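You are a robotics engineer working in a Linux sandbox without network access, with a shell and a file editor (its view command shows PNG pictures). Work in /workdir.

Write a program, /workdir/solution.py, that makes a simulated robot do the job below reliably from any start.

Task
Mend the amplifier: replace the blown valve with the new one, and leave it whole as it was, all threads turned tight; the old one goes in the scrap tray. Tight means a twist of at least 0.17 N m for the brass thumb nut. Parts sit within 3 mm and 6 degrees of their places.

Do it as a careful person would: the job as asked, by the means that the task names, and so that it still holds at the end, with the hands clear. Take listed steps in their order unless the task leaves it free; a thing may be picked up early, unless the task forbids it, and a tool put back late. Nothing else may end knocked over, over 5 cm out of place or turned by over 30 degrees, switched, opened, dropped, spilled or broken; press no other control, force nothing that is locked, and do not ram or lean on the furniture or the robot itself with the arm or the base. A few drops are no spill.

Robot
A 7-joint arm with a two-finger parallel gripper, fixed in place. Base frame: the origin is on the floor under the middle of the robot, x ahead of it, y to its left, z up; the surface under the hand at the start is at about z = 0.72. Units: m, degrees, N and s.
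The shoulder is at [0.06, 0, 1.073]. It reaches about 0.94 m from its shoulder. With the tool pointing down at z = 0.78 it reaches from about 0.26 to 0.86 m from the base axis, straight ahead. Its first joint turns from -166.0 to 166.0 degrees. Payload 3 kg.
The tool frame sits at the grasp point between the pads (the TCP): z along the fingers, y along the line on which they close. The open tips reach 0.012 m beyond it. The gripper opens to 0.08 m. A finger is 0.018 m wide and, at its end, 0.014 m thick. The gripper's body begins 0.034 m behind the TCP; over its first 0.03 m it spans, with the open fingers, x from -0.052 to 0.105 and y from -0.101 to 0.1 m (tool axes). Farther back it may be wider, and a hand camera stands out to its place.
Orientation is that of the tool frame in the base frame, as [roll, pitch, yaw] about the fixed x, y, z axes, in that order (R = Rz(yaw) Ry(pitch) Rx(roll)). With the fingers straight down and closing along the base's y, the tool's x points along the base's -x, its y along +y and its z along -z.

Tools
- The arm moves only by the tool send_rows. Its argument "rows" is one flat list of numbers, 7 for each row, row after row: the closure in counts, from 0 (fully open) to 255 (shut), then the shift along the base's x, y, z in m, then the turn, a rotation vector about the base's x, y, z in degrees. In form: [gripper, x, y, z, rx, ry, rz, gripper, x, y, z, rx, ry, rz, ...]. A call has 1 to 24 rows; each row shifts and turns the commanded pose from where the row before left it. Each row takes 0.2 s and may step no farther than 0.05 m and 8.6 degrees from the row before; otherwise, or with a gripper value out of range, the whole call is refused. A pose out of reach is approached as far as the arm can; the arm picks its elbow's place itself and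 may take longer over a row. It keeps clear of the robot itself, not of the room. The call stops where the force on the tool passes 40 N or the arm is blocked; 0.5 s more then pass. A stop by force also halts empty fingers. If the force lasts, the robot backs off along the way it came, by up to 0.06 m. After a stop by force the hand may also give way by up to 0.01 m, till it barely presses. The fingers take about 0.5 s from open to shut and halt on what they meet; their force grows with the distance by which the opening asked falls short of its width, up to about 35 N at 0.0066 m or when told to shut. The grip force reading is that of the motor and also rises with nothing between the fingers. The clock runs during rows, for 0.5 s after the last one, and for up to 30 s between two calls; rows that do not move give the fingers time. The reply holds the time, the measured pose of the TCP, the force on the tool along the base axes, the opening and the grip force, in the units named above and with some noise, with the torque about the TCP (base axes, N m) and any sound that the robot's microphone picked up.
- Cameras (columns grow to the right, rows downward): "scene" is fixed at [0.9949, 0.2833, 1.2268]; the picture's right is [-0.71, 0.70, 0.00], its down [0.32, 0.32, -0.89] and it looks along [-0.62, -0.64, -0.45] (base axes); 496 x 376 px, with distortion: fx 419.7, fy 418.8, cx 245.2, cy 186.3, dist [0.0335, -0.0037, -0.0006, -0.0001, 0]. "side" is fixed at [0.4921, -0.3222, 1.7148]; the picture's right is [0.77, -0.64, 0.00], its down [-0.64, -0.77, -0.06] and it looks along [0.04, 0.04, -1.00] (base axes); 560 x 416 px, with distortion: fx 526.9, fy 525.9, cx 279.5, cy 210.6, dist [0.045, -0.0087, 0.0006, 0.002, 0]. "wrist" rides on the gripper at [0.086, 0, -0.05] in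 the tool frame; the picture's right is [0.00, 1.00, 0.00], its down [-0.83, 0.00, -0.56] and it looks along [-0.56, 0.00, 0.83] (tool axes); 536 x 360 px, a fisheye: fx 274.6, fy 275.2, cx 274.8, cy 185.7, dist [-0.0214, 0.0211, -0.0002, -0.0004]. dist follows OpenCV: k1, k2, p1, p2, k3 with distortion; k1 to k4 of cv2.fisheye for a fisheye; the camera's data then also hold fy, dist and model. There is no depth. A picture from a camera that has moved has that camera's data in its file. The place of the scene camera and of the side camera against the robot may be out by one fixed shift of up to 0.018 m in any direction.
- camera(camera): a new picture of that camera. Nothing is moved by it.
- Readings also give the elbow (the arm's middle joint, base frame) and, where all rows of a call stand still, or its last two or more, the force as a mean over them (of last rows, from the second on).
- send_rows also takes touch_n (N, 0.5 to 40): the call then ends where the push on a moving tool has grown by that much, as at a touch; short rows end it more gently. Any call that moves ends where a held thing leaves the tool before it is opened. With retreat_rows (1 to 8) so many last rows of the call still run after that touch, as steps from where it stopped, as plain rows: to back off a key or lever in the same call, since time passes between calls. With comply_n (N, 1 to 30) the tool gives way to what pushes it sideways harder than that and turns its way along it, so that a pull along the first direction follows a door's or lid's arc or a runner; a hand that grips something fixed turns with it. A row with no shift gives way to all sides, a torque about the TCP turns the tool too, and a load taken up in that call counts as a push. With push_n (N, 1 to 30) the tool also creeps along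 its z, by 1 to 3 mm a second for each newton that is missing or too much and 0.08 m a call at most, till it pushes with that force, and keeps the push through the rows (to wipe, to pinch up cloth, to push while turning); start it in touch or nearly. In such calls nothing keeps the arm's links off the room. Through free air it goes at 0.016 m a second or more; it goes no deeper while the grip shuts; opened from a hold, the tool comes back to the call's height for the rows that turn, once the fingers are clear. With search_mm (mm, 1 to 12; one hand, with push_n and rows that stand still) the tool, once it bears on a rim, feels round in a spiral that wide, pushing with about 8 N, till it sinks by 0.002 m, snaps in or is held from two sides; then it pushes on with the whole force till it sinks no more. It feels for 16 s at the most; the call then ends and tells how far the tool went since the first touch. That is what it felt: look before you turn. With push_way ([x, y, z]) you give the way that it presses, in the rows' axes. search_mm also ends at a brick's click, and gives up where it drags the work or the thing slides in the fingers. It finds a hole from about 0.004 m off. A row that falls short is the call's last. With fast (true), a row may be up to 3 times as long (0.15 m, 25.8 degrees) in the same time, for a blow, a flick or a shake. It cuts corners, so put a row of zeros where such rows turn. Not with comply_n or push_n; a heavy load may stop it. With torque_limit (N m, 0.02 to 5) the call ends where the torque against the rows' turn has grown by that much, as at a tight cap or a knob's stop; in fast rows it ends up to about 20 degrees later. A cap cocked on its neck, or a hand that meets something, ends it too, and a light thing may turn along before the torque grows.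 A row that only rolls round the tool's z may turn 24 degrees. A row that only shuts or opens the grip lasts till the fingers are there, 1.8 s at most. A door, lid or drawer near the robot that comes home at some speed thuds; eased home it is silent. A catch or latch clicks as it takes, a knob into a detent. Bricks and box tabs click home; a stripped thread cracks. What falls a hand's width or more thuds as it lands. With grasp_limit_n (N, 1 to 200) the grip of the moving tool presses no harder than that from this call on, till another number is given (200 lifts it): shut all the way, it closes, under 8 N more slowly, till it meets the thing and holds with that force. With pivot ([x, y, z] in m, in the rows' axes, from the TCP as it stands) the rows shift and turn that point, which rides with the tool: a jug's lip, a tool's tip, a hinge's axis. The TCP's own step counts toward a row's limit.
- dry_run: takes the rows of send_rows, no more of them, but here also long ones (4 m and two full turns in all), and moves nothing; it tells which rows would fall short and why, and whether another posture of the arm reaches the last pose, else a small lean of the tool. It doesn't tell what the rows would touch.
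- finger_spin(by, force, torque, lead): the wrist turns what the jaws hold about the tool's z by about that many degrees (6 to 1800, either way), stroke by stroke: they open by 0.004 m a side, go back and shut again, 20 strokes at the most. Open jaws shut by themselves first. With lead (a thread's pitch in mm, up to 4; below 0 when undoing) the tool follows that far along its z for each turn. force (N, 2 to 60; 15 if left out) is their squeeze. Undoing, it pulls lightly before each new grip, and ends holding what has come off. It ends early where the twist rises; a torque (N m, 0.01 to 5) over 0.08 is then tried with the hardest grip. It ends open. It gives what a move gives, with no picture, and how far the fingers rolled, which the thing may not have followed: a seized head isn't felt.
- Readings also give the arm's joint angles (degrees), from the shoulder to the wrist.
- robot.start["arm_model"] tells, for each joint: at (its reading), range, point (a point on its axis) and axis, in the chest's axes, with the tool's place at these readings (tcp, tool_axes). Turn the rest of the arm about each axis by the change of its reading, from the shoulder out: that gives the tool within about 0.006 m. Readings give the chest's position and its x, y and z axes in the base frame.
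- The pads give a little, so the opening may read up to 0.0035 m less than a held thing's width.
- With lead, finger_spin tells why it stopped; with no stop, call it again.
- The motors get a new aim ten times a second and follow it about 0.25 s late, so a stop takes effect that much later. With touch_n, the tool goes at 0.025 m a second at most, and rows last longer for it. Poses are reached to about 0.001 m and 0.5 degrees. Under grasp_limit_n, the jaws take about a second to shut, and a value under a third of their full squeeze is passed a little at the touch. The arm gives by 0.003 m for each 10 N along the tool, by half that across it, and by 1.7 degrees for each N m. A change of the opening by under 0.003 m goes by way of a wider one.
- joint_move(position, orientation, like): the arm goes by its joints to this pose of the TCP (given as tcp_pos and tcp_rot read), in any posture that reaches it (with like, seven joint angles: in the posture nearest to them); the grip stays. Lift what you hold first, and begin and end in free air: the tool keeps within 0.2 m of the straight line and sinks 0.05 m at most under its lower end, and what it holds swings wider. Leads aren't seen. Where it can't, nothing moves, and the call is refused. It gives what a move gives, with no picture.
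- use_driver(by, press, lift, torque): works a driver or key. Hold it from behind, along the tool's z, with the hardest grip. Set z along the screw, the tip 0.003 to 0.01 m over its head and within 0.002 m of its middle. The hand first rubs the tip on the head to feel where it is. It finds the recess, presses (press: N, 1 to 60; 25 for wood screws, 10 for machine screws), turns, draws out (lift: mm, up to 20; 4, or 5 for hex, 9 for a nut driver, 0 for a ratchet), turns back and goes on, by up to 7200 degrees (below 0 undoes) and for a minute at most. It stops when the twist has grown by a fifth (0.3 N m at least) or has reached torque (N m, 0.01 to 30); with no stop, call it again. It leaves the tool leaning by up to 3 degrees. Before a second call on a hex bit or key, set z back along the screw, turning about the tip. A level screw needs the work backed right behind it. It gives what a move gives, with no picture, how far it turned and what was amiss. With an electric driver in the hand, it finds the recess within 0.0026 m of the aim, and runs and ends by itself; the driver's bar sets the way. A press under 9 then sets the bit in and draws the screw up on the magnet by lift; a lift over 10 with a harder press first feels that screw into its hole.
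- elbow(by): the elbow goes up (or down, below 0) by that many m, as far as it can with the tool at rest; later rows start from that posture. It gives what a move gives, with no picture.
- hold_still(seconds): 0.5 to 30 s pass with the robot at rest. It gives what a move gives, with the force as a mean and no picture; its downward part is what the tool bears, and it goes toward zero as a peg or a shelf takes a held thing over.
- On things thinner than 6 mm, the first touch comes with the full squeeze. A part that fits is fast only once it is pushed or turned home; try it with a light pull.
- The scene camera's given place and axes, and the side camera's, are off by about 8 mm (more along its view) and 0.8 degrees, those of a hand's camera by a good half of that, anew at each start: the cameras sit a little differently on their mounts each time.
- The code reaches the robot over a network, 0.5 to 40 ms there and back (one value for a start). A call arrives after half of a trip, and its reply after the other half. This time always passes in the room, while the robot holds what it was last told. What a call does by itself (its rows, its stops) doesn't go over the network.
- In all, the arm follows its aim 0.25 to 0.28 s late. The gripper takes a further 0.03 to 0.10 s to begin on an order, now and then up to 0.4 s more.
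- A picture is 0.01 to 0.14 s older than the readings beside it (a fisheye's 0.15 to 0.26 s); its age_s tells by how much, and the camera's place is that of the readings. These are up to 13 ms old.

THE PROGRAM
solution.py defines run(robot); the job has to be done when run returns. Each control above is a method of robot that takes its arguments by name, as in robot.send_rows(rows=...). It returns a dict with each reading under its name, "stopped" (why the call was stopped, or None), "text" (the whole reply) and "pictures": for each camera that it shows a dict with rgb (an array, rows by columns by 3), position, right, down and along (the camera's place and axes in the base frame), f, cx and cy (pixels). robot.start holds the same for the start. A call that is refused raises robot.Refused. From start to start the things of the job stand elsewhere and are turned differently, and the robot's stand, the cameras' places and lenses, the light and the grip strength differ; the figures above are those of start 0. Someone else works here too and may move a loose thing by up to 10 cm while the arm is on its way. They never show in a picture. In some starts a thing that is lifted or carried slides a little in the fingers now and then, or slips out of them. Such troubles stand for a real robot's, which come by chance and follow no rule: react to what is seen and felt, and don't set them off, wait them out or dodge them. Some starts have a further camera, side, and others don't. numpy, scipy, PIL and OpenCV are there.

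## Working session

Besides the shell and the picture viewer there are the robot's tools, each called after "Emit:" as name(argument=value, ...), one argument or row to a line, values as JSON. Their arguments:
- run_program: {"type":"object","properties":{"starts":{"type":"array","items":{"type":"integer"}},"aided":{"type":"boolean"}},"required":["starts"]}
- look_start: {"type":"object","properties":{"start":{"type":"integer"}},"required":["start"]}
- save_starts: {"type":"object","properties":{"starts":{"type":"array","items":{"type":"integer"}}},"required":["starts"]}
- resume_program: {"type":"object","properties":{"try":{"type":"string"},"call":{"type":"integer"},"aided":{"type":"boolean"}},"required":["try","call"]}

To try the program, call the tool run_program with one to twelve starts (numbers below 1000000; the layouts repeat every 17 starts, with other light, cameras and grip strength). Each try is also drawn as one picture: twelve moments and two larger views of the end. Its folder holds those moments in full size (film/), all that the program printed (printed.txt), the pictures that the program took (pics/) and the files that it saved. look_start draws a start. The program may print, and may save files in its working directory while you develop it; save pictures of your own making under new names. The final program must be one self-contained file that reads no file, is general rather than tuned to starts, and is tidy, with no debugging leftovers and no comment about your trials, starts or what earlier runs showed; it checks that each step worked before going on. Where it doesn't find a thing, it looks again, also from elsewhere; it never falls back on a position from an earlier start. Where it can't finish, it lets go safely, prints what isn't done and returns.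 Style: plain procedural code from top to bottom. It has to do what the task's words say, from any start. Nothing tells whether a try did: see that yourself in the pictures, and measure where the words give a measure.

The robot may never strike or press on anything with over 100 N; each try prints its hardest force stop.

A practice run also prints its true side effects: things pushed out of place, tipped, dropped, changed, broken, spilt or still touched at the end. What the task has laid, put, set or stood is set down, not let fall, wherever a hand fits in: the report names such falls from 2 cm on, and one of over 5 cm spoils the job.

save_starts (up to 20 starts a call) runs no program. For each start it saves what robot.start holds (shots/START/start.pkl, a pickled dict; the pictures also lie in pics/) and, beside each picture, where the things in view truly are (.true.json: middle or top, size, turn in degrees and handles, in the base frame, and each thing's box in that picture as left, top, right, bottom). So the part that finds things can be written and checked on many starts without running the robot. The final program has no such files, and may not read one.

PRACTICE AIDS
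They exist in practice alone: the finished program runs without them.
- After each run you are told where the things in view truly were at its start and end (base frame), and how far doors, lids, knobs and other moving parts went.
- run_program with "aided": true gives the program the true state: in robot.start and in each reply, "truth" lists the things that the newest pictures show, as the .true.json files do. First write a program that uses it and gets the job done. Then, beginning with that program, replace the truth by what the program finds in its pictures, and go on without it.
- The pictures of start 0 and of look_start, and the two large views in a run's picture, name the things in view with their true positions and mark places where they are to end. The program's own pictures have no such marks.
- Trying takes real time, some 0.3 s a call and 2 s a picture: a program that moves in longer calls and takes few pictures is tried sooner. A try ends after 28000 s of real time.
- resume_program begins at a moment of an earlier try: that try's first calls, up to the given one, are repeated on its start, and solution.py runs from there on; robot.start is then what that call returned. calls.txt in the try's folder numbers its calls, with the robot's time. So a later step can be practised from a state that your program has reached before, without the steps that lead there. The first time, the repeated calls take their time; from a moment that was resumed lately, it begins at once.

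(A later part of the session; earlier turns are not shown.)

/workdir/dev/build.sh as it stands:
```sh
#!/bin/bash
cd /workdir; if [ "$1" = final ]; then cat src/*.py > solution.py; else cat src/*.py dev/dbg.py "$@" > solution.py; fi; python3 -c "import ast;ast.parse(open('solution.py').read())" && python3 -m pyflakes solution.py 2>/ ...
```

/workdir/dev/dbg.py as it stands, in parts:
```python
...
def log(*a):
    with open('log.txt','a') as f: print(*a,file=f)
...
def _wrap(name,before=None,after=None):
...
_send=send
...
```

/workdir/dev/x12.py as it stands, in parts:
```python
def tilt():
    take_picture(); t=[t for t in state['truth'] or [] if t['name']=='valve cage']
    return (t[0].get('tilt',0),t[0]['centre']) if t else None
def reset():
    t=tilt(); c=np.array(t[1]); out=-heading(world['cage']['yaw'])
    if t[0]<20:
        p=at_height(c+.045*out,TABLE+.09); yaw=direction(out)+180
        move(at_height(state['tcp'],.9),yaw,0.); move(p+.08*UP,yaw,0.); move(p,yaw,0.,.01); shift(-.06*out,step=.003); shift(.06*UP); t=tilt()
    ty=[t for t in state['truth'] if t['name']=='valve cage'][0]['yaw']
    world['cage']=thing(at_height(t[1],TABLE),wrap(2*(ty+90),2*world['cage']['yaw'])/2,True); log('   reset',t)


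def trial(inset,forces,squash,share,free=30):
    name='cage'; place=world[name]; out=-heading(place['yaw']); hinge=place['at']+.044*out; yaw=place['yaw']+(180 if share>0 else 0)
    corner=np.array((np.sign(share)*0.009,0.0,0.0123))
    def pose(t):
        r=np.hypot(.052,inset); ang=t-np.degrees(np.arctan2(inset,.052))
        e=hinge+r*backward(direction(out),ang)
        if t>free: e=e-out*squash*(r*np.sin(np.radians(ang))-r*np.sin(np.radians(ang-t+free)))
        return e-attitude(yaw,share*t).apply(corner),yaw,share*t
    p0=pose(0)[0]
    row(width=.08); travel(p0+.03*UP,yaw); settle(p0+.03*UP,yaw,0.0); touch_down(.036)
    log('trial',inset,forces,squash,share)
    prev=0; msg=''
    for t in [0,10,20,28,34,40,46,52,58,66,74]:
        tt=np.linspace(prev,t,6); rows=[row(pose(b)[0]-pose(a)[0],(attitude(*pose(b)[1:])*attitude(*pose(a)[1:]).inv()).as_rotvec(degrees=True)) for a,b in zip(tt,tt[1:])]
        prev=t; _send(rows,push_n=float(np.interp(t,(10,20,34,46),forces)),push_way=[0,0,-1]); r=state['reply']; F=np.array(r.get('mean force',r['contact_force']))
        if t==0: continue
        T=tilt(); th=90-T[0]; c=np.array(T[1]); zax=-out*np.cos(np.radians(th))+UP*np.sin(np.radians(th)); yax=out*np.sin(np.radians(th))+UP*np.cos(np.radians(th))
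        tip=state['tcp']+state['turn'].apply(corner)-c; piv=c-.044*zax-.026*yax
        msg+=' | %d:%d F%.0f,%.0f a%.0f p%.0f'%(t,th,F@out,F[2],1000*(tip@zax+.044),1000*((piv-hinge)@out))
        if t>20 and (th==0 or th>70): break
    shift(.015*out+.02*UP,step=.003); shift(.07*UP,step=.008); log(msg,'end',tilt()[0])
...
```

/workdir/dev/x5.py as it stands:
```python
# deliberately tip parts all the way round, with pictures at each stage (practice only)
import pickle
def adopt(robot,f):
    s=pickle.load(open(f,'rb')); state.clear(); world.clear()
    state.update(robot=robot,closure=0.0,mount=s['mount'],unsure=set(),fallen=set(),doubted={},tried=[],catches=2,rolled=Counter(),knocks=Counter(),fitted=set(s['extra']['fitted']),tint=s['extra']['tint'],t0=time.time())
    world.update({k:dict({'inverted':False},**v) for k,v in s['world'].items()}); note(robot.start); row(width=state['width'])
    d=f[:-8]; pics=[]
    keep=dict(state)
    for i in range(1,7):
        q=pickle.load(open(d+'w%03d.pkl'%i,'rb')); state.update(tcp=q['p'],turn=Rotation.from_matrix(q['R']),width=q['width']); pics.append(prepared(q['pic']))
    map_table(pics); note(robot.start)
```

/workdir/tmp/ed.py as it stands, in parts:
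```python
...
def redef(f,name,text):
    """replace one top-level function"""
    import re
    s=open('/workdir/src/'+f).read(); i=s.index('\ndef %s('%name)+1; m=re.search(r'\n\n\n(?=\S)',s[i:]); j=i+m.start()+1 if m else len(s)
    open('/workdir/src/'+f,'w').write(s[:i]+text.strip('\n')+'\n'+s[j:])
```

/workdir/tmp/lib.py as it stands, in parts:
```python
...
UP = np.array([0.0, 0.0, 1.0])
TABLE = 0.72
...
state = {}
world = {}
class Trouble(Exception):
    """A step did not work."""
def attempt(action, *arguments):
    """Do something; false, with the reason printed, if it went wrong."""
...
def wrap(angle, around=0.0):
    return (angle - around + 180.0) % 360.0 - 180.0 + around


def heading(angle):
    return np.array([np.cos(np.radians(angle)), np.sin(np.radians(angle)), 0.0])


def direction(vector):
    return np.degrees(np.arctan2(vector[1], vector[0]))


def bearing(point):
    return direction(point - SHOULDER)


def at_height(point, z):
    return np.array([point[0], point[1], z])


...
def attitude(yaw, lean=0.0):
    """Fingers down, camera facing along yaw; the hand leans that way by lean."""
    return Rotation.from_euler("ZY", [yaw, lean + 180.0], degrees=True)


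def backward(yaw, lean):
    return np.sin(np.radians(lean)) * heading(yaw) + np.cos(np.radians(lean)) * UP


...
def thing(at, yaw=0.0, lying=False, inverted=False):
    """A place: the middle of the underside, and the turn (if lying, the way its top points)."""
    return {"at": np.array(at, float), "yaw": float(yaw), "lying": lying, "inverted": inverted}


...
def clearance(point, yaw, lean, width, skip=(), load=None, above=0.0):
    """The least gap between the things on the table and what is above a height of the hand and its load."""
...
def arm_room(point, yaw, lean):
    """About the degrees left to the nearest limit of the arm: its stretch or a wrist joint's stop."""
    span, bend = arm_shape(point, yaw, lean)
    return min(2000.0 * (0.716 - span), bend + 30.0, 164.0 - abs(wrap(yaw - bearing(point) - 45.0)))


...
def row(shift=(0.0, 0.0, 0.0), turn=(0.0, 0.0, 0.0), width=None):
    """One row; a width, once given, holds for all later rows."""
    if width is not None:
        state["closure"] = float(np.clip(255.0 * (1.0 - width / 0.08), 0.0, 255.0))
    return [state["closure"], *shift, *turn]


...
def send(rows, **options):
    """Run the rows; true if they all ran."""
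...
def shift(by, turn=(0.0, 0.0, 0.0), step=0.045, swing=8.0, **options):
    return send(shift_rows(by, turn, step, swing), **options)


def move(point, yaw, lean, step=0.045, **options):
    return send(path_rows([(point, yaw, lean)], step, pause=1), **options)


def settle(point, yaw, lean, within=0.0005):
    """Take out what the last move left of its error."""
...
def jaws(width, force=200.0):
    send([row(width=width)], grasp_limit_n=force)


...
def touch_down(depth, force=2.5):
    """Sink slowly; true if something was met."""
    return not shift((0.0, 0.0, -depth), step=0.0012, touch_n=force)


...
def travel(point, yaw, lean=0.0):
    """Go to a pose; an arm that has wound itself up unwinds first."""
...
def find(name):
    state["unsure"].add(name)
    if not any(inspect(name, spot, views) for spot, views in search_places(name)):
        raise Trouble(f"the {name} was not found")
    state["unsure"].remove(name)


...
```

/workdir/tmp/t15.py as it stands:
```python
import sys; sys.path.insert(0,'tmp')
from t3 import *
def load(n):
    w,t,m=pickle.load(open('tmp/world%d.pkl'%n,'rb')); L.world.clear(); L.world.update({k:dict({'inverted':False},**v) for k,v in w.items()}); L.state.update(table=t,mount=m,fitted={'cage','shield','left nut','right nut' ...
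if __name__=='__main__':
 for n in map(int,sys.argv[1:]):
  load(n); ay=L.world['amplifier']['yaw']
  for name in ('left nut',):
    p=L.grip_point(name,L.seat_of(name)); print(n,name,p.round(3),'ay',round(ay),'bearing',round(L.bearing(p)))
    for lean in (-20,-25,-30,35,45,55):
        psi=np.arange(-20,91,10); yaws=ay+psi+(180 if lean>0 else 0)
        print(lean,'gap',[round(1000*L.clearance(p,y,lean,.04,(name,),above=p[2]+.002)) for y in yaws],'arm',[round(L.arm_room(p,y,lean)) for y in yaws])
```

```bash
cd /workdir && python3 - <<'E'
s=open('dev/x12.py').read()
a=s.index('def trial'); 
s=s[:a]+'''def trial(inset,forces,squash,share,switch=34):
    name='cage'; place=world[name]; out=-heading(place['yaw']); hinge=place['at']+.044*out; yaw=place['yaw']+(180 if share>0 else 0)
    corner=np.array((np.sign(share)*0.009,0.0,0.0123))
    def pose(t):
        r=np.hypot(.052,inset); ang=t-np.degrees(np.arctan2(inset,.052))
        e=hinge+r*backward(direction(out),ang)
        if t>switch: e=e-out*squash*(r*np.sin(np.radians(ang))-r*np.sin(np.radians(ang-t+switch)))
        return e-attitude(yaw,share*t).apply(corner),yaw,share*t
    p0=pose(0)[0]
    row(width=.08); travel(p0+.03*UP,yaw); settle(p0+.03*UP,yaw,0.0); touch_down(.036)
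    log('trial',inset,forces,squash,share,switch)
    prev=0; msg=''
    for t in [0,10,20,28,34,40,46,52,58,66,74]:
        tt=np.linspace(prev,t,7); rows=[row(pose(b)[0]-pose(a)[0],(attitude(*pose(b)[1:])*attitude(*pose(a)[1:]).inv()).as_rotvec(degrees=True)) for a,b in zip(tt,tt[1:])]
        prev=t
        if t<=switch: _send(rows,push_n=float(np.interp(t,(10,20,34),forces)),push_way=[0,0,-1])
        else: _send(rows)
        r=state['reply']; F=np.array(r.get('mean force',r['contact_force']))
        if t==0: continue
        T=tilt(); th=90-T[0]; c=np.array(T[1]); zax=-out*np.cos(np.radians(th))+UP*np.sin(np.radians(th)); yax=out*np.sin(np.radians(th))+UP*np.cos(np.radians(th))
        tip=state['tcp']+state['turn'].apply(corner)-c; piv=c-.044*zax-.026*yax
        msg+=' | %d:%d F%.0f,%.0f a%.0f p%.0f'%(t,th,F@out,F[2],1000*(tip@zax+.044),1000*((piv-hinge)@out))
        if t>20 and (th==0 or th>80): break
    shift(.015*out+.02*UP,step=.003); shift(.07*UP,step=.008); log(msg,'end',tilt()[0])
def run(robot):
    adopt(robot,'/workdir/runs/054_start104/w031.pkl')
    world['cage']=thing((0.6277,-0.0369,0.720),272.8,True)
    for a in ((.010,(15,12,9),1.,.5),(.010,(15,12,9),0.,.5),(.013,(19,15,11),.5,.5,40),(.010,(15,12,9),.5,-.35)):
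        trial(*a); reset()
'''
open('dev/x12.py','w').write(s)
E
grep -n "_send=" dev/*.py | head; dev/build.sh dev/x5.py dev/x12.py; tail -5 runs/060*/log.txt | cut -c1-400
```

```text
dev/dbg.py:59:_send=send
 | 10:8 F-1,14 a10 p-0 | 20:19 F-1,9 a10 p0 | 28:24 F1,7 a10 p1 | 34:23 F-1,5 a9 p0 | 40:23 F-0,5 a9 p-1 | 46:18 F-1,3 a5 p1 | 52:0 F-1,0 a-6 p6 end 90
   reset (90, [0.628, -0.012, 0.746])
trial 0.014 (18, 12, 6, 3) 1.0 -0.35
 | 10:5 F-4,18 a13 p1 | 20:18 F-0,13 a13 p1 | 28:24 F0,5 a11 p2 | 34:19 F1,6 a4 p1 | 40:16 F1,4 a2 p2 | 46:16 F-0,5 a2 p2 | 52:15 F-1,4 a0 p3 | 58:0 F-1,-1 a-6 p9 end 90
   reset (90, [0.629, -0.001, 0.746])
```

Emit:
resume_program(
  try="054_start104",
  call=306,
  aided=true,
)

```text
start 104: the program ran to its end; ended at 594 s after 90 calls; force stops 0; side effects: none; picture: runs/061_start104/film.png
truly, at the start (base frame, m): practice amplifier middle [0.643, 0.285, 0.775], turned -87.0 degrees; valve cage middle [0.614, 0.284, 0.812], turned -87.0 degrees; tall output valve middle [0.614, 0.28, 0.807], turned -87.0 degrees; tall output valve middle [0.616, 0.24, 0.807], turned -87.0 degrees; new valve middle [0.512, 0.535, 0.748], turned -131.0 degrees; valve shield middle [0.611, 0.328, 0.799], turned -87.0 degrees; brass thumb nut middle [0.607, 0.389, 0.777], turned -87.0 degrees; brass thumb nut middle [0.62, 0.178, 0.777], turned -87.0 degrees; blown valve middle [0.611, 0.328, 0.797], turned -87.0 degrees; scrap tray top [0.856, 0.124, 0.724], turned -31.0 degrees
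truly, at the end (base frame, m): practice amplifier middle [0.643, 0.285, 0.775], turned -86.0 degrees; valve cage middle [0.628, -0.062, 0.746], turned -178.0 degrees; tall output valve middle [0.614, 0.279, 0.807], turned -86.0 degrees; tall output valve middle [0.616, 0.24, 0.807], turned -86.0 degrees; new valve middle [0.61, 0.327, 0.797], turned 171.0 degrees; valve shield middle [0.611, 0.327, 0.799], turned -86.0 degrees; brass thumb nut middle [0.484, 0.274, 0.727], turned 21.0 degrees; brass thumb nut middle [0.505, 0.134, 0.727], turned 10.0 degrees; blown valve middle [0.838, 0.121, 0.752], turned 9.0 degrees; scrap tray top [0.856, 0.124, 0.724], turned -31.0 degrees; scrap tray middle [0.856, 0.124, 0.734], turned -31.0 degrees; boom microphone middle [0.919, 0.325, 1.007], turned 135.0 degrees
```

```bash
cd /workdir && grep -E "trial|\| 10|reset" runs/061*/log.txt | cut -c1-420; sed -n 55,66p dev/dbg.py
```

```text
trial 0.01 (15, 12, 9) 1.0 0.5 34
 | 10:8 F-2,14 a9 p-0 | 20:18 F0,11 a7 p-0 | 28:27 F2,10 a6 p-1 | 34:33 F3,8 a6 p-0 | 40:37 F0,1 a1 p-10 | 46:0 F-1,-0 a-29 p-7 end 90
   reset (90, [0.628, -0.044, 0.746])
trial 0.01 (15, 12, 9) 0.0 0.5 34
 | 10:8 F-2,14 a11 p1 | 20:20 F1,13 a10 p0 | 28:28 F2,7 a10 p1 | 34:35 F2,8 a10 p0 | 40:0 F0,0 a-35 p-9 end 90
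   reset (90, [0.628, -0.053, 0.746])
trial 0.013 (19, 15, 11) 0.5 0.5 40
 | 10:7 F-3,21 a12 p1 | 20:19 F0,15 a11 p0 | 28:28 F2,13 a11 p-0 | 34:35 F3,10 a12 p0 | 40:0 F-1,0 a-27 p-4 end 90
   reset (90, [0.628, -0.057, 0.746])
trial 0.01 (15, 12, 9) 0.5 -0.35 34
 | 10:7 F-2,16 a10 p1 | 20:18 F0,12 a9 p1 | 28:27 F1,8 a9 p0 | 34:33 F3,9 a8 p1 | 40:2 F0,-0 a-31 p-9 | 46:0 F-1,-0 a-30 p-5 end 90
   reset (90, [0.628, -0.062, 0.746])
def _sent(r,rows,**k):
    _calls[0]+=(len(rows)+23)//24
    t=state['reply']['text']
    if (not r and 'touch_n' not in k) or 'search_mm' in k: brief('   send')
_send=send
def send(rows,**k):
    r=_send(rows,**k); _sent(r,rows,**k); return r
_wrap('candidates',None,lambda r,pics,name,*a: log('  cand',name,state['shot'],' '.join('%.2f%s'%(v,_pl(p)) for v,p in r[:3])))
_wrap('inspect',None,lambda r,name,*a: log('  inspect',name,r,r and _pl(world[name]),r and _err(name,world[name])))
_wrap('check_amplifier',None,lambda r: log('  amp',state['shot'],_pl(world['amplifier']),'%.2f'%fit_of([state['last']],'amplifier',world['amplifier']),_err('amplifier',world['amplifier'])))
_wrap('find_amplifier',None,lambda r: log('  amp',_pl(world['amplifier']),_err('amplifier',world['amplifier']),'mount',state['mount'][:3]*1000,np.degrees(state['mount'][3:])))
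_confirm=confirm
```

```bash
cd /workdir && python3 - <<'E'
s=open('dev/x12.py').read()
s=s.replace("def trial(inset,forces,squash,share,switch=34):","def trial(inset,forces,squash,share,switch=34,n=3,end=74):")
s=s.replace("for t in [0,10,20,28,34,40,46,52,58,66,74]:","for t in [0,10,20,switch,end]:")
s=s.replace("tt=np.linspace(prev,t,7)","tt=np.linspace(prev,t,7 if t<=switch else n+1)")
s=s.replace("else: _send(rows)","else: _send(rows,fast=True)")
s=s.replace("log('trial',inset,forces,squash,share,switch)","log('trial',inset,forces,squash,share,switch,n,end)")
s=s.replace("((.010,(15,12,9),1.,.5),(.010,(15,12,9),0.,.5),(.013,(19,15,11),.5,.5,40),(.010,(15,12,9),.5,-.35))","((.012,(18,14,10),.5,.5,32,3),(.012,(18,14,10),.5,.5,32,1),(.012,(18,14,10),1.,.5,32,2),(.012,(18,14,10),0.,.5,32,2),(.012,(18,14,10),.5,-.35,32,2))")
open('dev/x12.py','w').write(s)
E
dev/build.sh dev/x5.py dev/x12.py
```

```text
(no output)
```

Emit:
resume_program(
  try="054_start104",
  call=306,
  aided=true,
)

```text
start 104: the program ran to its end; ended at 674 s after 119 calls; force stops 2, the hardest at 46 N; side effects: none; picture: runs/062_start104/film.png
truly, at the start (base frame, m): practice amplifier middle [0.643, 0.285, 0.775], turned -87.0 degrees; valve cage middle [0.614, 0.284, 0.812], turned -87.0 degrees; tall output valve middle [0.614, 0.28, 0.807], turned -87.0 degrees; tall output valve middle [0.616, 0.24, 0.807], turned -87.0 degrees; new valve middle [0.512, 0.535, 0.748], turned -131.0 degrees; valve shield middle [0.611, 0.328, 0.799], turned -87.0 degrees; brass thumb nut middle [0.607, 0.389, 0.777], turned -87.0 degrees; brass thumb nut middle [0.62, 0.178, 0.777], turned -87.0 degrees; blown valve middle [0.611, 0.328, 0.797], turned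 -87.0 degrees; scrap tray top [0.856, 0.124, 0.724], turned -31.0 degrees
truly, at the end (base frame, m): practice amplifier middle [0.643, 0.285, 0.775], turned -86.0 degrees; valve cage middle [0.637, -0.106, 0.746], turned -173.0 degrees; tall output valve middle [0.614, 0.279, 0.807], turned -86.0 degrees; tall output valve middle [0.616, 0.24, 0.807], turned -86.0 degrees; new valve middle [0.61, 0.327, 0.797], turned 171.0 degrees; valve shield middle [0.611, 0.327, 0.799], turned -86.0 degrees; brass thumb nut middle [0.484, 0.274, 0.727], turned 21.0 degrees; brass thumb nut middle [0.505, 0.134, 0.727], turned 10.0 degrees; blown valve middle [0.838, 0.121, 0.752], turned 9.0 degrees; scrap tray top [0.856, 0.124, 0.724], turned -31.0 degrees; scrap tray middle [0.856, 0.124, 0.734], turned -31.0 degrees
```

```bash
cd /workdir && grep -E "trial|\| 10|reset|Error" runs/062*/log.txt | cut -c1-420
```

```text
trial 0.012 (18, 14, 10) 0.5 0.5 32 3 74
 | 10:7 F-2,17 a11 p0 | 20:18 F1,11 a10 p-0 | 32:31 F1,7 a10 p0 | 74:90 F-0,-0 a21 p-21 end 0
   reset (0, [0.626, -0.038, 0.764])
trial 0.012 (18, 14, 10) 0.5 0.5 32 1 74
 | 10:90 F0,6 a10 p-70 | 20:90 F-3,10 a5 p-56 | 32:90 F-9,12 a5 p-50 end 0
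   reset (0, [0.629, -0.069, 0.764])
trial 0.012 (18, 14, 10) 1.0 0.5 32 2 74
 | 10:90 F-10,18 a2 p-67 | 20:90 F-8,11 a3 p-52 | 32:90 F-9,14 a5 p-51 end 0
   reset (0, [0.633, -0.096, 0.764])
trial 0.012 (18, 14, 10) 0.0 0.5 32 2 74
 | 10:90 F0,1 a19 p-70 | 20:90 F-2,8 a6 p-59 | 32:90 F-9,12 a5 p-51 end 0
   reset (0, [0.637, -0.122, 0.764])
trial 0.012 (18, 14, 10) 0.5 -0.35 32 2 74
 | 10:87 F-2,17 a26 p-67 | 20:78 F-1,13 a17 p-51 | 32:68 F1,10 a5 p-35 | 74:0 F-1,0 a-16 p16 end 90
   reset (90, [0.637, -0.106, 0.746])
```

```bash
cd /workdir && python3 - <<'E'
s=open('dev/x12.py').read()
a=s.index('def reset'); b=s.index('def trial')
s=s[:a]+'''def reset():
    t=tilt(); c=np.array(t[1]); out=-heading(world['cage']['yaw'])
    if t[0]<20:
        ty=[t for t in state['truth'] if t['name']=='valve cage'][0]['yaw']
        yaw=wrap(2*ty,2*bearing(c))/2; p=at_height(c,TABLE+.075); row(width=.08)
        move(at_height(state['tcp'],.9),state['yaw'],0.); move(p+.08*UP,yaw,0.); move(p,yaw,0.,.01); jaws(0.,60.)
        shift(.02*UP); axis=np.cross(UP,-out); shift(-.03*out,38*axis); touch_down(.04); row(width=.08); send([row()]*2); shift(.09*UP-.03*out,step=.02); move(at_height(state['tcp'],.9),yaw,0.); t=tilt()
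    ty=[t for t in state['truth'] if t['name']=='valve cage'][0]['yaw']
    world['cage']=thing(at_height(t[1],TABLE),wrap(2*(ty+90),2*world['cage']['yaw'])/2,True); log('   reset',t)
    if t[0]<80: raise Trouble('no reset')


'''+s[b:]
s=s.replace("((.012,(18,14,10),.5,.5,32,3),(.012,(18,14,10),.5,.5,32,1),(.012,(18,14,10),1.,.5,32,2),(.012,(18,14,10),0.,.5,32,2),(.012,(18,14,10),.5,-.35,32,2))","((.012,(18,14,10),.5,-.35,32,3),(.009,(18,14,10),.5,.5,32,3),(.015,(18,14,10),.5,.5,32,3),(.012,(18,14,10),.5,.5,32,2),(.012,(18,14,10),.5,.5,32,4))")
s=s.replace("trial(*a); reset()","trial(*a)\n        if not attempt(reset): break")
open('dev/x12.py','w').write(s)
E
dev/build.sh dev/x5.py dev/x12.py
```

```text
(no output)
```

Emit:
resume_program(
  try="054_start104",
  call=306,
  aided=true,
)

```text
start 104: the program ran to its end; ended at 704 s after 147 calls; force stops 1, the hardest at 40 N; side effects: none; picture: runs/063_start104/film.png
truly, at the start (base frame, m): practice amplifier middle [0.643, 0.285, 0.775], turned -87.0 degrees; valve cage middle [0.614, 0.284, 0.812], turned -87.0 degrees; tall output valve middle [0.614, 0.28, 0.807], turned -87.0 degrees; tall output valve middle [0.616, 0.24, 0.807], turned -87.0 degrees; new valve middle [0.512, 0.535, 0.748], turned -131.0 degrees; valve shield middle [0.611, 0.328, 0.799], turned -87.0 degrees; brass thumb nut middle [0.607, 0.389, 0.777], turned -87.0 degrees; brass thumb nut middle [0.62, 0.178, 0.777], turned -87.0 degrees; blown valve middle [0.611, 0.328, 0.797], turned -87.0 degrees; scrap tray top [0.856, 0.124, 0.724], turned -31.0 degrees
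truly, at the end (base frame, m): practice amplifier middle [0.643, 0.285, 0.775], turned -86.0 degrees; valve cage middle [0.623, -0.047, 0.746], turned -180.0 degrees; tall output valve middle [0.614, 0.279, 0.807], turned -86.0 degrees; tall output valve middle [0.616, 0.24, 0.807], turned -86.0 degrees; new valve middle [0.61, 0.327, 0.797], turned 171.0 degrees; valve shield middle [0.611, 0.327, 0.799], turned -86.0 degrees; brass thumb nut middle [0.484, 0.274, 0.727], turned 21.0 degrees; brass thumb nut middle [0.505, 0.134, 0.727], turned 10.0 degrees; blown valve middle [0.838, 0.121, 0.752], turned 9.0 degrees; scrap tray top [0.856, 0.124, 0.724], turned -31.0 degrees; scrap tray middle [0.856, 0.124, 0.734], turned -31.0 degrees
```

```bash
cd /workdir && grep -E "trial|\| 10|reset|Error|send" runs/063*/log.txt | cut -c1-420
```

```text
trial 0.012 (18, 14, 10) 0.5 -0.35 32 3 74
 | 10:7 F-4,18 a12 p0 | 20:20 F1,13 a11 p0 | 32:33 F3,9 a11 p-0 | 74:90 F-0,1 a30 p-25 end 0
   reset (90, [0.627, -0.041, 0.746])
trial 0.009 (18, 14, 10) 0.5 0.5 32 3 74
 | 10:10 F-1,17 a9 p-0 | 20:21 F1,12 a8 p-0 | 32:34 F4,9 a9 p-0 | 74:90 F-1,2 a19 p-19 end 0
   reset (90, [0.627, -0.041, 0.746])
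trial 0.015 (18, 14, 10) 0.5 0.5 32 3 74
 | 10:7 F-4,17 a15 p1 | 20:18 F-1,13 a14 p1 | 32:29 F1,9 a12 p1 | 74:90 F1,-0 a23 p-23 end 0
   reset (90, [0.625, -0.044, 0.746])
trial 0.012 (18, 14, 10) 0.5 0.5 32 2 74
 | 10:8 F-4,19 a12 p-0 | 20:19 F1,14 a12 p0 | 32:31 F2,9 a10 p-1 | 74:90 F0,2 a22 p-21 end 0
   reset (90, [0.623, -0.045, 0.746])
trial 0.012 (18, 14, 10) 0.5 0.5 32 4 74
 | 10:7 F-3,18 a12 p1 | 20:17 F-1,13 a11 p0 | 32:32 F4,10 a11 p1 | 74:90 F-1,1 a22 p-22 end 0
   reset (90, [0.623, -0.047, 0.746])
```

```bash
cd /workdir && cat tmp/ed.py && python3 - <<'E'
import sys; sys.path.insert(0,'tmp')
from ed import *
redef('f_handle.py','roll_up','''def rolling_pose(place, yaw, share, tipped):
    """The hand's pose with the edges of its fingertips on a lying cage's upper side, near the open end, as the cage is tipped."""
    out = -heading(place["yaw"])
    sine, cosine = np.sin(np.radians(tipped)), np.cos(np.radians(tipped))
    ahead, height = 0.052 * sine - 0.012 * cosine, 0.052 * cosine + 0.012 * sine
    tips = place["at"] + (0.044 + min(ahead, 0.5 * ahead + 0.0087)) * out + height * UP
    return tips - attitude(yaw, share * tipped).apply((np.sign(share) * 0.009, 0.0, 0.0123)), yaw, share * tipped


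def roll_up(name):
    """Stand up a cage that lies on its side: press on it and draw it over its edge, briskly once that edge begins to slide."""
    place, out = world[name], -heading(world[name]["yaw"])
    for yaw, share in ((place["yaw"] + 180.0, 0.5), (place["yaw"], -0.35)):
        arc = [rolling_pose(place, yaw, share, tipped) for tipped in (*range(0, 33, 2), 46, 60, 74)]
        away = (arc[-1][0] + 0.015 * out + 0.02 * UP, *arc[-1][1:])
        if all(arm_room(*pose) > 5.0 and clearance(*pose, 0.08, (name,)) > 0.0 for pose in arc + [away]):
            break
    else:
        raise Trouble(f"there is no room to stand the {name} up")
    row(width=0.08)
    travel(arc[0][0] + 0.03 * UP, yaw)
    settle(arc[0][0] + 0.03 * UP, yaw, 0.0)
    state["unsure"].add(name)
    if not touch_down(0.036) or abs(state["tcp"][2] - arc[0][0][2]) > 0.007:
        raise Trouble(f"the fingers missed the side of the {name}")
    rows = [row()] * 6 + [row(after[0] - before[0], (after[2] - before[2]) * heading(yaw + 90.0)) for before, after in zip(arc, arc[1:])]
    drawn = all(send(rows[first:last], push_n=force, push_way=[0, 0, -1]) for first, last, force in ((0, 11, 18.0), (11, 16, 14.0), (16, 22, 10.5)))
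    if not (drawn and send(rows[22:], fast=True) and shift(away[0] - arc[-1][0], step=0.003) and shift(0.07 * UP, step=0.008)):
        raise Trouble(f"the hand was stopped at the {name}")
    world[name] = thing(place["at"] + 0.049 * out, place["yaw"] + 90.0)
    find(name)
''')
E
grep -n "def rolling_pose" -B4 src/f_handle.py | head; grep -n "40\b.*N\|force" runs/063*/calls.txt | head -5; cat dev/x11.py | head -40
```

```text
def sub(f,a,b):
    s=open('/workdir/src/'+f).read(); assert s.count(a)==1,(f,a,s.count(a)); open('/workdir/src/'+f,'w').write(s.replace(a,b))
def redef(f,name,text):
    """replace one top-level function"""
    import re
    s=open('/workdir/src/'+f).read(); i=s.index('\ndef %s('%name)+1; m=re.search(r'\n\n\n(?=\S)',s[i:]); j=i+m.start()+1 if m else len(s)
    open('/workdir/src/'+f,'w').write(s[:i]+text.strip('\n')+'\n'+s[j:])
203-    find(name)
204-    return True
205-
206-
207:def rolling_pose(place, yaw, share, tipped):
# practice only: drop the cage over the amplifier, and press the shield out of its catch
def _pressed(r,name,*a):
    if name=='shield' and not state.get('pressed'):
        state['pressed']=1; place=seat_of(name); yaw=seat_yaw(name)
        top=place['at']+(size(name)[1]+0.0123)*UP+0.009*heading(yaw+90.0)
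        row(width=0.0); travel(top+.035*UP,yaw); move(top+.02*UP,yaw,0.0,.005)
        for f in (4,6,9):
            touch_down(.03,f); brief('## press %d catches %d'%(f,state['catches'])); shift(.003*UP)
            if state['catches']<2: break
        shift(.03*UP)
_wrap('seat',None,_pressed)
_wrap('lift_off_studs',lambda n: log('== lift_off_studs'))
for k in PLANS: PLANS[k]={('cage','lift',1):.09,('cage','over',1):0}
```

```bash
cd /workdir && cat dev/x9.py && sed -n 1,54p dev/dbg.py
```

```text
# practice only: let go of parts on purpose, to try the recovery
PLANS={0:{('left nut','lift',1):.025,('cage','lift',1):.035,('shield','lift',1):.035,('blown valve','lift',1):.03},
       1:{('right nut','lift',1):.025,('cage','down',1):0,('shield','down',1):0,('blown valve','down',1):0,('new valve','lift',1):.03,('shield','lift',2):.035,('cage','lift',2):.04},
       2:{('new valve','over',1):0,('shield','over',1):0,('cage','over',1):0,('left nut','over',1):0,('right nut','over',1):0},
       3:{('cage','lift',1):.09,('shield','lift',1):.065,('right nut','lift',1):.034,('left nut','lift',1):.034}}
_seen=Counter()
def _drop(tag):
    log('## DROP',tag); jaws(min(.08,state['width']+.014)); send([row()]*2); shift(.004*UP); jaws(0.0); brief('  dropped')
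def _due(phase):
    name=state.get('held'); _seen[name,phase]+=1
    return state['plan'].get((name,phase,_seen[name,phase]))
_shift9=shift
def shift(by,*a,**k):
    r=_shift9(by,*a,**k)
    if _stack and _stack[-1].startswith('lift') and abs(by[2]-.02)<1e-9 and k.get('step')==.003:
        h=_due('lift')
        if h is not None:
            _shift9((h-.02)*UP,step=.01); _drop('lift '+state['held']); return False
    return r
_travel9=travel
def travel(*a,**k):
    r=_travel9(*a,**k)
    if 'held' in state and _stack:
        phase={'set_down':'down','seat':'over'}.get(_stack[-1].split(':')[0])
        if phase and _due(phase) is not None:
            _drop(phase+' '+state['held']); raise Trouble('the hand was stopped on its way')
    return r
_survey9=survey
def survey(n):
    _survey9(n)
    a=world['amplifier']['at'][:2]
    state['plan']=PLANS[int(np.linalg.norm(np.array([[0.592, -0.238], [0.492, 0.359], [0.614, 0.284], [0.552, 0.496], [0.654, 0.332], [0.107, -0.484], [0.646, 0.246], [0.69, -0.099], [0.641, -0.152], [0.589, -0.219], [0.517, 0.363], [0.517, 0.382], [0.542, 0.382], [0.663, 0.432], [0.3, 0.596], [0.713, 0.371], [0.602, 0.264]])-a,axis=1).argmin())%4]
    log('plan',state['plan'])

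# ---------------------------------------------------------------- dev only
import pickle, time, traceback
np.set_printoptions(precision=4,suppress=True,linewidth=200)
def log(*a):
    with open('log.txt','a') as f: print(*a,file=f)
def brief(tag,ref=None):
    r=state['reply']; ex=[l for l in r['text'].split('\n') if not l.startswith(('t:','tcp','contact_f','torque','gripper_w','finger_f','joint','elbow','chest','mean f','stops so'))]; ex=[l.replace('the force on the tool changed by as much as was asked','touch').replace('stopped in row','row').split(';')[0].split(' (the read')[0] for l in ex]
    p=np.round((state['tcp']-ref)*1000,1) if ref is not None else state['tcp']
    log(tag,'t%.0f'%r['t'],'c%d'%_calls[0],p,'y%.0f l%.0f'%(state['yaw'],state['lean']),'F',r.get('mean force',r['contact_force']),'Tz',r['torque'][2],'w',r['gripper_width'],'q3 %.0f q6 %.0f'%(r['joint angles'][2],r['joint angles'][5]),[e[:110] for e in ex] or '')
_shots=[0]; _calls=[0]; _stack=[]
def _pl(p): return '(%.4f %.4f %.3f y%.1f%s)'%(*p['at'],p['yaw'],' L'*p['lying']+' INV'*p.get('inverted',False))
_TN={'cage':'valve cage','shield':'valve shield','left nut':'brass thumb nut','right nut':'brass thumb nut','tray':'scrap tray','holder':'spare valve holder','amplifier':'valve cage'}
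def _err(name,p):
    T=[t for t in state.get('truth') or [] if t['name']==_TN.get(name,name)]
    if name=='amplifier':
        T=[t for t in state.get('truth') or [] if t['name']=='practice amplifier']
        if not T: return ''
        e=(p['at']-T[0]['centre'])*1000; return 'e %.1f %.1f y%.1f'%(e@heading(p['yaw']),e@heading(p['yaw']+90),wrap(p['yaw']-T[0]['yaw']))
    if not T: return ''
    t=min(T,key=lambda t:apart(t.get('centre',t.get('top')),p['at'])); c=t.get('centre',t.get('top')); e=(p['at']-c)*1000
    return 'e %.1f %.1f tz %.3f tilt %s ty %s'%(e[0],e[1],c[2],t.get('tilt',0),t.get('yaw'))
def take_picture():
    r=state['robot'].camera(camera='wrist'); pic=dict(r['pictures']['wrist']); _calls[0]+=1
    if 'truth' in r: state['truth']=r['truth']
    name='w%03d'%_shots[0]; _shots[0]+=1
    pickle.dump(dict(pic=pic,p=state['tcp'],R=state['turn'].as_matrix(),width=state['width'],truth=r.get('truth'),tag='/'.join(_stack),mount=state.get('mount'),world={k:dict(v) for k,v in world.items()},t=state['reply']['t'],
        extra={k:state[k] for k in ('fitted','load','foot','held','tint','unsure') if k in state}),open(name+'.pkl','wb'))
    cv2.imwrite(name+'.png',pic['rgb'][:,:,::-1])
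    state['shot']=name
    p=prepared(pic); state['last']=p
    return p
def _wrap(name,before=None,after=None):
    fn=globals()[name]
    def inner(*a,**k):
        _stack.append(name+(':'+a[0] if a and isinstance(a[0],str) else ''))
        try:
            if before: before(*a,**k)
            r=fn(*a,**k)
            if after: after(r,*a,**k)
            return r
        except Trouble as e:
            if not getattr(e,'seen',0): e.seen=1; brief('!! %s: %s'%('/'.join(_stack),e))
            raise
        finally: _stack.pop()
    globals()[name]=inner
for _n in ('survey','take_off_nut','take_off','scrap','put_on','put_on_nut','tip_up','bring_over','find'):
    _wrap(_n,lambda n,_n=_n: log('==',_n,n,'t%.0f'%state['reply']['t'],'c%d'%_calls[0],'real %.0f'%(time.time()-state.setdefault('t0',time.time()))))
_wrap('let_go',lambda:brief('let_go'))
_note=note
def note(reply):
    _note(reply)
    if 'heard' in reply['text'] and 'tint' in state: brief('   send')
    return reply
```

```bash
cd /workdir && cat > dev/x14.py <<'E'
# practice only: tip the cage onto its side as it is lifted from the table
_shift14=shift
def shift(by,*a,**k):
    r=_shift14(by,*a,**k)
    if _stack and _stack[-1]=='lift:cage' and abs(by[2]-.02)<1e-9 and k.get('step')==.003 and state['tcp'][2]<TABLE+.11 and not state.get('tipped'):
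        state['tipped']=1; yaw=state['yaw']; s=1 if int(1000*world['amplifier']['at'][0])%2 else -1
        way=s*heading(yaw+90); log('## TIP',s)
        _shift14(.03*way,38*np.cross(UP,way)); touch_down(.04); row(width=.08); send([row()]*2); _shift14(.09*UP+.03*way,step=.02)
        move(at_height(state['tcp']-.05*way,.88),yaw,0.); jaws(0.0); return False
    return r
_wrap('lift')
E
python3 tmp/mock.py 18 32 2>&1 | tail -4; dev/build.sh dev/x14.py; cp -r src tmp/src_0620
```

```text
The amplifier is mended.
18 t506 cpu 8 lef(-0.01,-0.13 r0.48) rig(0.04,-0.19 r0.51) cag(-0.27,0.14 r0.52) shi(0.10,-0.25 r0.55) blo(0.27,-0.07 r0.77)
The amplifier is mended.
32 t558 cpu 7 lef(0.19,-0.11 r0.57) rig(0.17,-0.21 r0.49) cag(0.33,-0.09 r0.56) shi(0.11,-0.27 r0.46) blo(0.24,0.15 r0.82) newL(0.05,-0.17 r0.58) new(0.09,-0.15 r0.58)
```

Emit:
run_program(
  starts=[112,113,114,115,116,117,118,119],
  aided=true,
)

```text
start 112: the program ran to its end; ended at 834 s after 559 calls; force stops 0; side effects: none; picture: runs/064_start112/film.png
truly, at the start (base frame, m): practice amplifier middle [0.545, 0.374, 0.775], turned -69.0 degrees; valve cage middle [0.517, 0.363, 0.812], turned -69.0 degrees; tall output valve middle [0.518, 0.359, 0.807], turned -69.0 degrees; tall output valve middle [0.533, 0.322, 0.807], turned -69.0 degrees; new valve middle [0.413, 0.668, 0.748], turned 167.0 degrees; valve shield middle [0.501, 0.404, 0.799], turned -69.0 degrees; brass thumb nut middle [0.478, 0.461, 0.777], turned -69.0 degrees; brass thumb nut middle [0.555, 0.264, 0.777], turned -69.0 degrees; scrap tray top [0.73, 0.215, 0.724], turned -34.0 degrees; spare valve holder middle [0.371, 0.53, 0.733], turned -51.0 degrees
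truly, at the end (base frame, m): practice amplifier middle [0.544, 0.373, 0.775], turned -68.0 degrees; valve cage middle [0.516, 0.361, 0.812], turned -68.0 degrees; tall output valve middle [0.517, 0.358, 0.807], turned -68.0 degrees; tall output valve middle [0.532, 0.321, 0.807], turned -68.0 degrees; new valve middle [0.5, 0.403, 0.797], turned 129.0 degrees; valve shield middle [0.499, 0.403, 0.799], turned -69.0 degrees; brass thumb nut middle [0.477, 0.46, 0.777], turned -96.0 degrees; brass thumb nut middle [0.554, 0.263, 0.777], turned 6.0 degrees; blown valve middle [0.731, 0.216, 0.752], turned -12.0 degrees; scrap tray top [0.73, 0.215, 0.724], turned -34.0 degrees; boom microphone middle [0.849, 0.396, 1.007], turned 135.0 degrees; scrap tray middle [0.73, 0.215, 0.734], turned -34.0 degrees
Trouble: the cage did not come up with the hand.
The amplifier is mended.

start 113: the program ran to its end; ended at 1022 s after 791 calls; force stops 0; side effects: none; picture: runs/064_start113/film.png
truly, at the start (base frame, m): practice amplifier middle [0.546, 0.374, 0.775], turned -105.0 degrees; valve cage middle [0.517, 0.382, 0.812], turned -105.0 degrees; tall output valve middle [0.516, 0.378, 0.807], turned -105.0 degrees; tall output valve middle [0.505, 0.339, 0.807], turned -105.0 degrees; new valve middle [0.375, 0.462, 0.748], turned -67.0 degrees; valve shield middle [0.528, 0.424, 0.799], turned -105.0 degrees; brass thumb nut middle [0.545, 0.484, 0.777], turned -105.0 degrees; brass thumb nut middle [0.489, 0.28, 0.777], turned -105.0 degrees; blown valve middle [0.528, 0.424, 0.797], turned -105.0 degrees; scrap tray top [0.823, 0.276, 0.724], turned -104.0 degrees
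truly, at the end (base frame, m): practice amplifier middle [0.545, 0.374, 0.775], turned -105.0 degrees; valve cage middle [0.516, 0.383, 0.812], turned -105.0 degrees; tall output valve middle [0.515, 0.378, 0.807], turned -105.0 degrees; tall output valve middle [0.504, 0.339, 0.807], turned -105.0 degrees; new valve middle [0.528, 0.424, 0.797], turned 160.0 degrees; valve shield middle [0.528, 0.424, 0.799], turned -106.0 degrees; brass thumb nut middle [0.544, 0.484, 0.777], turned 41.0 degrees; brass thumb nut middle [0.488, 0.279, 0.777], turned 103.0 degrees; blown valve middle [0.803, 0.25, 0.752], turned 48.0 degrees; scrap tray top [0.823, 0.276, 0.724], turned -104.0 degrees
Trouble: the cage did not come up with the hand.
The amplifier is mended.

start 114: the program ran to its end; ended at 899 s after 553 calls; force stops 0; side effects: none; picture: runs/064_start114/film.png
truly, at the start (base frame, m): practice amplifier middle [0.541, 0.412, 0.775], turned 3.0 degrees; valve cage middle [0.542, 0.382, 0.812], turned 3.0 degrees; tall output valve middle [0.546, 0.382, 0.807], turned 3.0 degrees; tall output valve middle [0.586, 0.384, 0.807], turned 3.0 degrees; new valve middle [0.279, 0.6, 0.748], turned 119.0 degrees; valve shield middle [0.498, 0.379, 0.799], turned 3.0 degrees; brass thumb nut middle [0.436, 0.376, 0.777], turned 3.0 degrees; brass thumb nut middle [0.648, 0.387, 0.777], turned 3.0 degrees; blown valve middle [0.498, 0.379, 0.797], turned 3.0 degrees; scrap tray top [0.75, 0.22, 0.724], turned -71.0 degrees
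truly, at the end (base frame, m): practice amplifier middle [0.54, 0.411, 0.775], turned 3.0 degrees; valve cage middle [0.541, 0.381, 0.812], turned 3.0 degrees; tall output valve middle [0.546, 0.381, 0.807], turned 3.0 degrees; tall output valve middle [0.586, 0.383, 0.807], turned 3.0 degrees; new valve middle [0.498, 0.379, 0.797], turned 91.0 degrees; valve shield middle [0.498, 0.379, 0.799], turned 2.0 degrees; brass thumb nut middle [0.436, 0.376, 0.777], turned -55.0 degrees; brass thumb nut middle [0.648, 0.386, 0.777], turned 27.0 degrees; blown valve middle [0.752, 0.221, 0.752], turned 47.0 degrees; scrap tray top [0.75, 0.22, 0.724], turned -71.0 degrees; boom microphone middle [0.849, 0.396, 1.007], turned 135.0 degrees; scrap tray middle [0.75, 0.22, 0.734], turned -71.0 degrees; spare valve holder middle [0.35, 0.556, 0.733], turned -48.0 degrees
Trouble: the cage did not come up with the hand.
The amplifier is mended.

start 115: the program ran to its end; ended at 596 s after 415 calls; force stops 1, the hardest at 40 N; side effects: none; picture: runs/064_start115/film.png
truly, at the start (base frame, m): practice amplifier middle [0.689, 0.447, 0.775], turned -59.0 degrees; valve cage middle [0.663, 0.432, 0.812], turned -59.0 degrees; tall output valve middle [0.666, 0.429, 0.807], turned -59.0 degrees; tall output valve middle [0.686, 0.394, 0.807], turned -59.0 degrees; new valve middle [0.509, 0.607, 0.756], turned -16.0 degrees; valve shield middle [0.641, 0.47, 0.799], turned -59.0 degrees; brass thumb nut middle [0.61, 0.523, 0.777], turned -59.0 degrees; brass thumb nut middle [0.717, 0.341, 0.777], turned -59.0 degrees; blown valve middle [0.641, 0.47, 0.797], turned -59.0 degrees; scrap tray top [0.812, 0.237, 0.724], turned -40.0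 degrees
truly, at the end (base frame, m): practice amplifier middle [0.688, 0.446, 0.775], turned -59.0 degrees; valve cage middle [0.458, 0.35, 0.746], turned 123.0 degrees; tall output valve middle [0.664, 0.427, 0.807], turned -59.0 degrees; tall output valve middle [0.685, 0.393, 0.807], turned -59.0 degrees; new valve middle [0.64, 0.468, 0.797], turned -75.0 degrees; valve shield middle [0.639, 0.468, 0.799], turned -59.0 degrees; brass thumb nut middle [0.533, 0.371, 0.727], turned 112.0 degrees; brass thumb nut middle [0.554, 0.28, 0.727], turned -24.0 degrees; blown valve middle [0.812, 0.237, 0.752], turned 17.0 degrees; scrap tray top [0.812, 0.237, 0.724], turned -40.0 degrees; spare valve holder middle [0.503, 0.568, 0.733], turned -30.0 degrees
Trouble: the fingers did not close on the cage.
Trouble: the cage did not come up with the hand.
Trouble: there is no room to stand the cage up.
Trouble: there is no room to stand the cage up.
Trouble: there is no room to stand the cage up.
Trouble: there is no room to stand the cage up.
Not done: put on the cage, do up the left nut, do up the right nut, withdraw the hand.

start 116: the program ran to its end; ended at 19 s after 73 calls; force stops 0; side effects: none; picture: runs/064_start116/film.png
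truly, at the start (base frame, m): practice amplifier middle [0.299, 0.626, 0.775], turned 2.0 degrees; valve cage middle [0.3, 0.596, 0.812], turned 2.0 degrees; tall output valve middle [0.304, 0.596, 0.807], turned 2.0 degrees; tall output valve middle [0.344, 0.597, 0.807], turned 2.0 degrees; new valve middle [0.056, 0.732, 0.748], turned -70.0 degrees; valve shield middle [0.256, 0.595, 0.799], turned 2.0 degrees; brass thumb nut middle [0.194, 0.593, 0.777], turned 2.0 degrees; brass thumb nut middle [0.406, 0.599, 0.777], turned 2.0 degrees; blown valve middle [0.256, 0.595, 0.797], turned 2.0 degrees; scrap tray top [0.535, 0.616, 0.724], turned 7.0 degrees
truly, at the end (base frame, m): practice amplifier middle [0.299, 0.626, 0.775], turned 2.0 degrees; valve cage middle [0.3, 0.596, 0.812], turned 2.0 degrees; tall output valve middle [0.304, 0.596, 0.807], turned 2.0 degrees; tall output valve middle [0.344, 0.597, 0.807], turned 2.0 degrees; new valve middle [0.056, 0.732, 0.748], turned -70.0 degrees; valve shield middle [0.256, 0.595, 0.799], turned 2.0 degrees; brass thumb nut middle [0.194, 0.593, 0.777], turned 2.0 degrees; brass thumb nut middle [0.406, 0.599, 0.777], turned 2.0 degrees; blown valve middle [0.256, 0.595, 0.797], turned 2.0 degrees; scrap tray top [0.535, 0.616, 0.724], turned 7.0 degrees; spare valve holder middle [0.101, 0.598, 0.733], turned -2.0 degrees
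Trouble: the hand was stopped on its way.
Trouble: it found no way there; nothing moved.
Trouble: it found no way there; nothing moved.
Trouble: it found no way there; nothing moved.
Trouble: it found no way there; nothing moved.
Trouble: it found no way there; nothing moved.
Trouble: it found no way there; nothing moved.
Not done: find the parts, take off the left nut, take off the right nut, take off the cage, take off the shield, scrap the blown valve, put in the new valve, put on the shield, put on the cage, do up the left nut, do up the right nut, withdraw the hand.

start 117: the program ran to its end; ended at 1352 s after 869 calls; force stops 0; side effects: none; picture: runs/064_start117/film.png
truly, at the start (base frame, m): practice amplifier middle [0.743, 0.371, 0.775], turned -89.0 degrees; valve cage middle [0.713, 0.371, 0.812], turned -89.0 degrees; tall output valve middle [0.713, 0.367, 0.807], turned -89.0 degrees; tall output valve middle [0.713, 0.327, 0.807], turned -89.0 degrees; new valve middle [0.585, 0.434, 0.731], turned -136.0 degrees; valve shield middle [0.712, 0.415, 0.799], turned -89.0 degrees; brass thumb nut middle [0.711, 0.477, 0.777], turned -89.0 degrees; brass thumb nut middle [0.714, 0.265, 0.777], turned -89.0 degrees; blown valve middle [0.712, 0.415, 0.797], turned -89.0 degrees; scrap tray top [0.89, 0.138, 0.724], turned -43.0 degrees; spare valve holder middle [0.521, 0.491, 0.733], turned -46.0 degrees
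truly, at the end (base frame, m): practice amplifier middle [0.741, 0.371, 0.775], turned -90.0 degrees; valve cage middle [0.711, 0.37, 0.812], turned -89.0 degrees; tall output valve middle [0.711, 0.366, 0.807], turned -90.0 degrees; tall output valve middle [0.711, 0.326, 0.807], turned -90.0 degrees; new valve middle [0.711, 0.415, 0.797], turned -105.0 degrees; valve shield middle [0.711, 0.414, 0.799], turned -90.0 degrees; brass thumb nut middle [0.71, 0.476, 0.777], turned 177.0 degrees; brass thumb nut middle [0.712, 0.264, 0.777], turned 94.0 degrees; blown valve middle [0.869, 0.139, 0.752], turned -16.0 degrees; scrap tray top [0.89, 0.138, 0.724], turned -43.0 degrees; spare valve holder middle [0.521, 0.491, 0.733], turned -46.0 degrees
Trouble: the cage did not come up with the hand.
Trouble: the hand was stopped on its way.
Trouble: the hand was stopped on its way.
The amplifier is mended.

start 118: the program ran to its end; ended at 1235 s after 898 calls; force stops 1, the hardest at 46 N; side effects: none; picture: runs/064_start118/film.png
truly, at the start (base frame, m): practice amplifier middle [0.614, 0.291, 0.775], turned -23.0 degrees; valve cage middle [0.602, 0.264, 0.812], turned -23.0 degrees; tall output valve middle [0.606, 0.262, 0.807], turned -23.0 degrees; tall output valve middle [0.643, 0.246, 0.807], turned -23.0 degrees; new valve middle [0.676, 0.485, 0.748], turned -35.0 degrees; valve shield middle [0.562, 0.281, 0.799], turned -23.0 degrees; brass thumb nut middle [0.505, 0.306, 0.777], turned -23.0 degrees; brass thumb nut middle [0.7, 0.222, 0.777], turned -23.0 degrees; scrap tray top [0.861, 0.194, 0.724], turned -47.0 degrees
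truly, at the end (base frame, m): practice amplifier middle [0.614, 0.291, 0.775], turned -23.0 degrees; valve cage middle [0.608, 0.297, 0.859], turned -6.0 degrees; tall output valve middle [0.607, 0.263, 0.807], turned -24.0 degrees; tall output valve middle [0.642, 0.243, 0.807], turned -23.0 degrees; new valve middle [0.561, 0.281, 0.797], turned -88.0 degrees; valve shield middle [0.561, 0.281, 0.799], turned -24.0 degrees; brass thumb nut middle [0.512, 0.175, 0.727], turned 142.0 degrees; brass thumb nut middle [0.613, 0.114, 0.727], turned -7.0 degrees; blown valve middle [0.852, 0.206, 0.752], turned -41.0 degrees; scrap tray top [0.861, 0.194, 0.724], turned -47.0 degrees; spare valve holder middle [0.526, 0.529, 0.733], turned -17.0 degrees
Trouble: the cage did not come up with the hand.
Trouble: the hand was stopped on its way.
Trouble: the cage was not found.
Trouble: the cage was not found.
Trouble: the cage was not found.
Trouble: the cage was not found.
Not done: put on the cage, do up the left nut, do up the right nut, withdraw the hand.

start 119: the program ran to its end; ended at 942 s after 616 calls; force stops 0; side effects: none; picture: runs/064_start119/film.png
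truly, at the start (base frame, m): practice amplifier middle [0.621, -0.231, 0.775], turned -76.0 degrees; valve cage middle [0.592, -0.238, 0.812], turned -76.0 degrees; tall output valve middle [0.593, -0.242, 0.807], turned -76.0 degrees; tall output valve middle [0.602, -0.281, 0.807], turned -76.0 degrees; new valve middle [0.684, -0.026, 0.748], turned -18.0 degrees; valve shield middle [0.581, -0.195, 0.799], turned -76.0 degrees; brass thumb nut middle [0.566, -0.135, 0.777], turned -76.0 degrees; brass thumb nut middle [0.617, -0.341, 0.777], turned -76.0 degrees; blown valve middle [0.581, -0.195, 0.797], turned -76.0 degrees; scrap tray top [0.587, -0.485, 0.724], turned 3.0 degrees
truly, at the end (base frame, m): practice amplifier middle [0.619, -0.231, 0.775], turned -76.0 degrees; valve cage middle [0.59, -0.237, 0.812], turned -77.0 degrees; tall output valve middle [0.591, -0.242, 0.807], turned -76.0 degrees; tall output valve middle [0.601, -0.281, 0.807], turned -76.0 degrees; new valve middle [0.579, -0.195, 0.797], turned -146.0 degrees; valve shield middle [0.58, -0.195, 0.799], turned -76.0 degrees; brass thumb nut middle [0.565, -0.135, 0.777], turned -61.0 degrees; brass thumb nut middle [0.615, -0.341, 0.777], turned 32.0 degrees; blown valve middle [0.588, -0.485, 0.752], turned -13.0 degrees; scrap tray top [0.587, -0.485, 0.724], turned 3.0 degrees; scrap tray middle [0.587, -0.485, 0.734], turned 3.0 degrees; spare valve holder middle [0.594, -0.017, 0.733], turned -74.0 degrees; boom microphone middle [0.83, -0.47, 1.007], turned 90.0 degrees
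Trouble: the cage did not come up with the hand.
The amplifier is mended.
```

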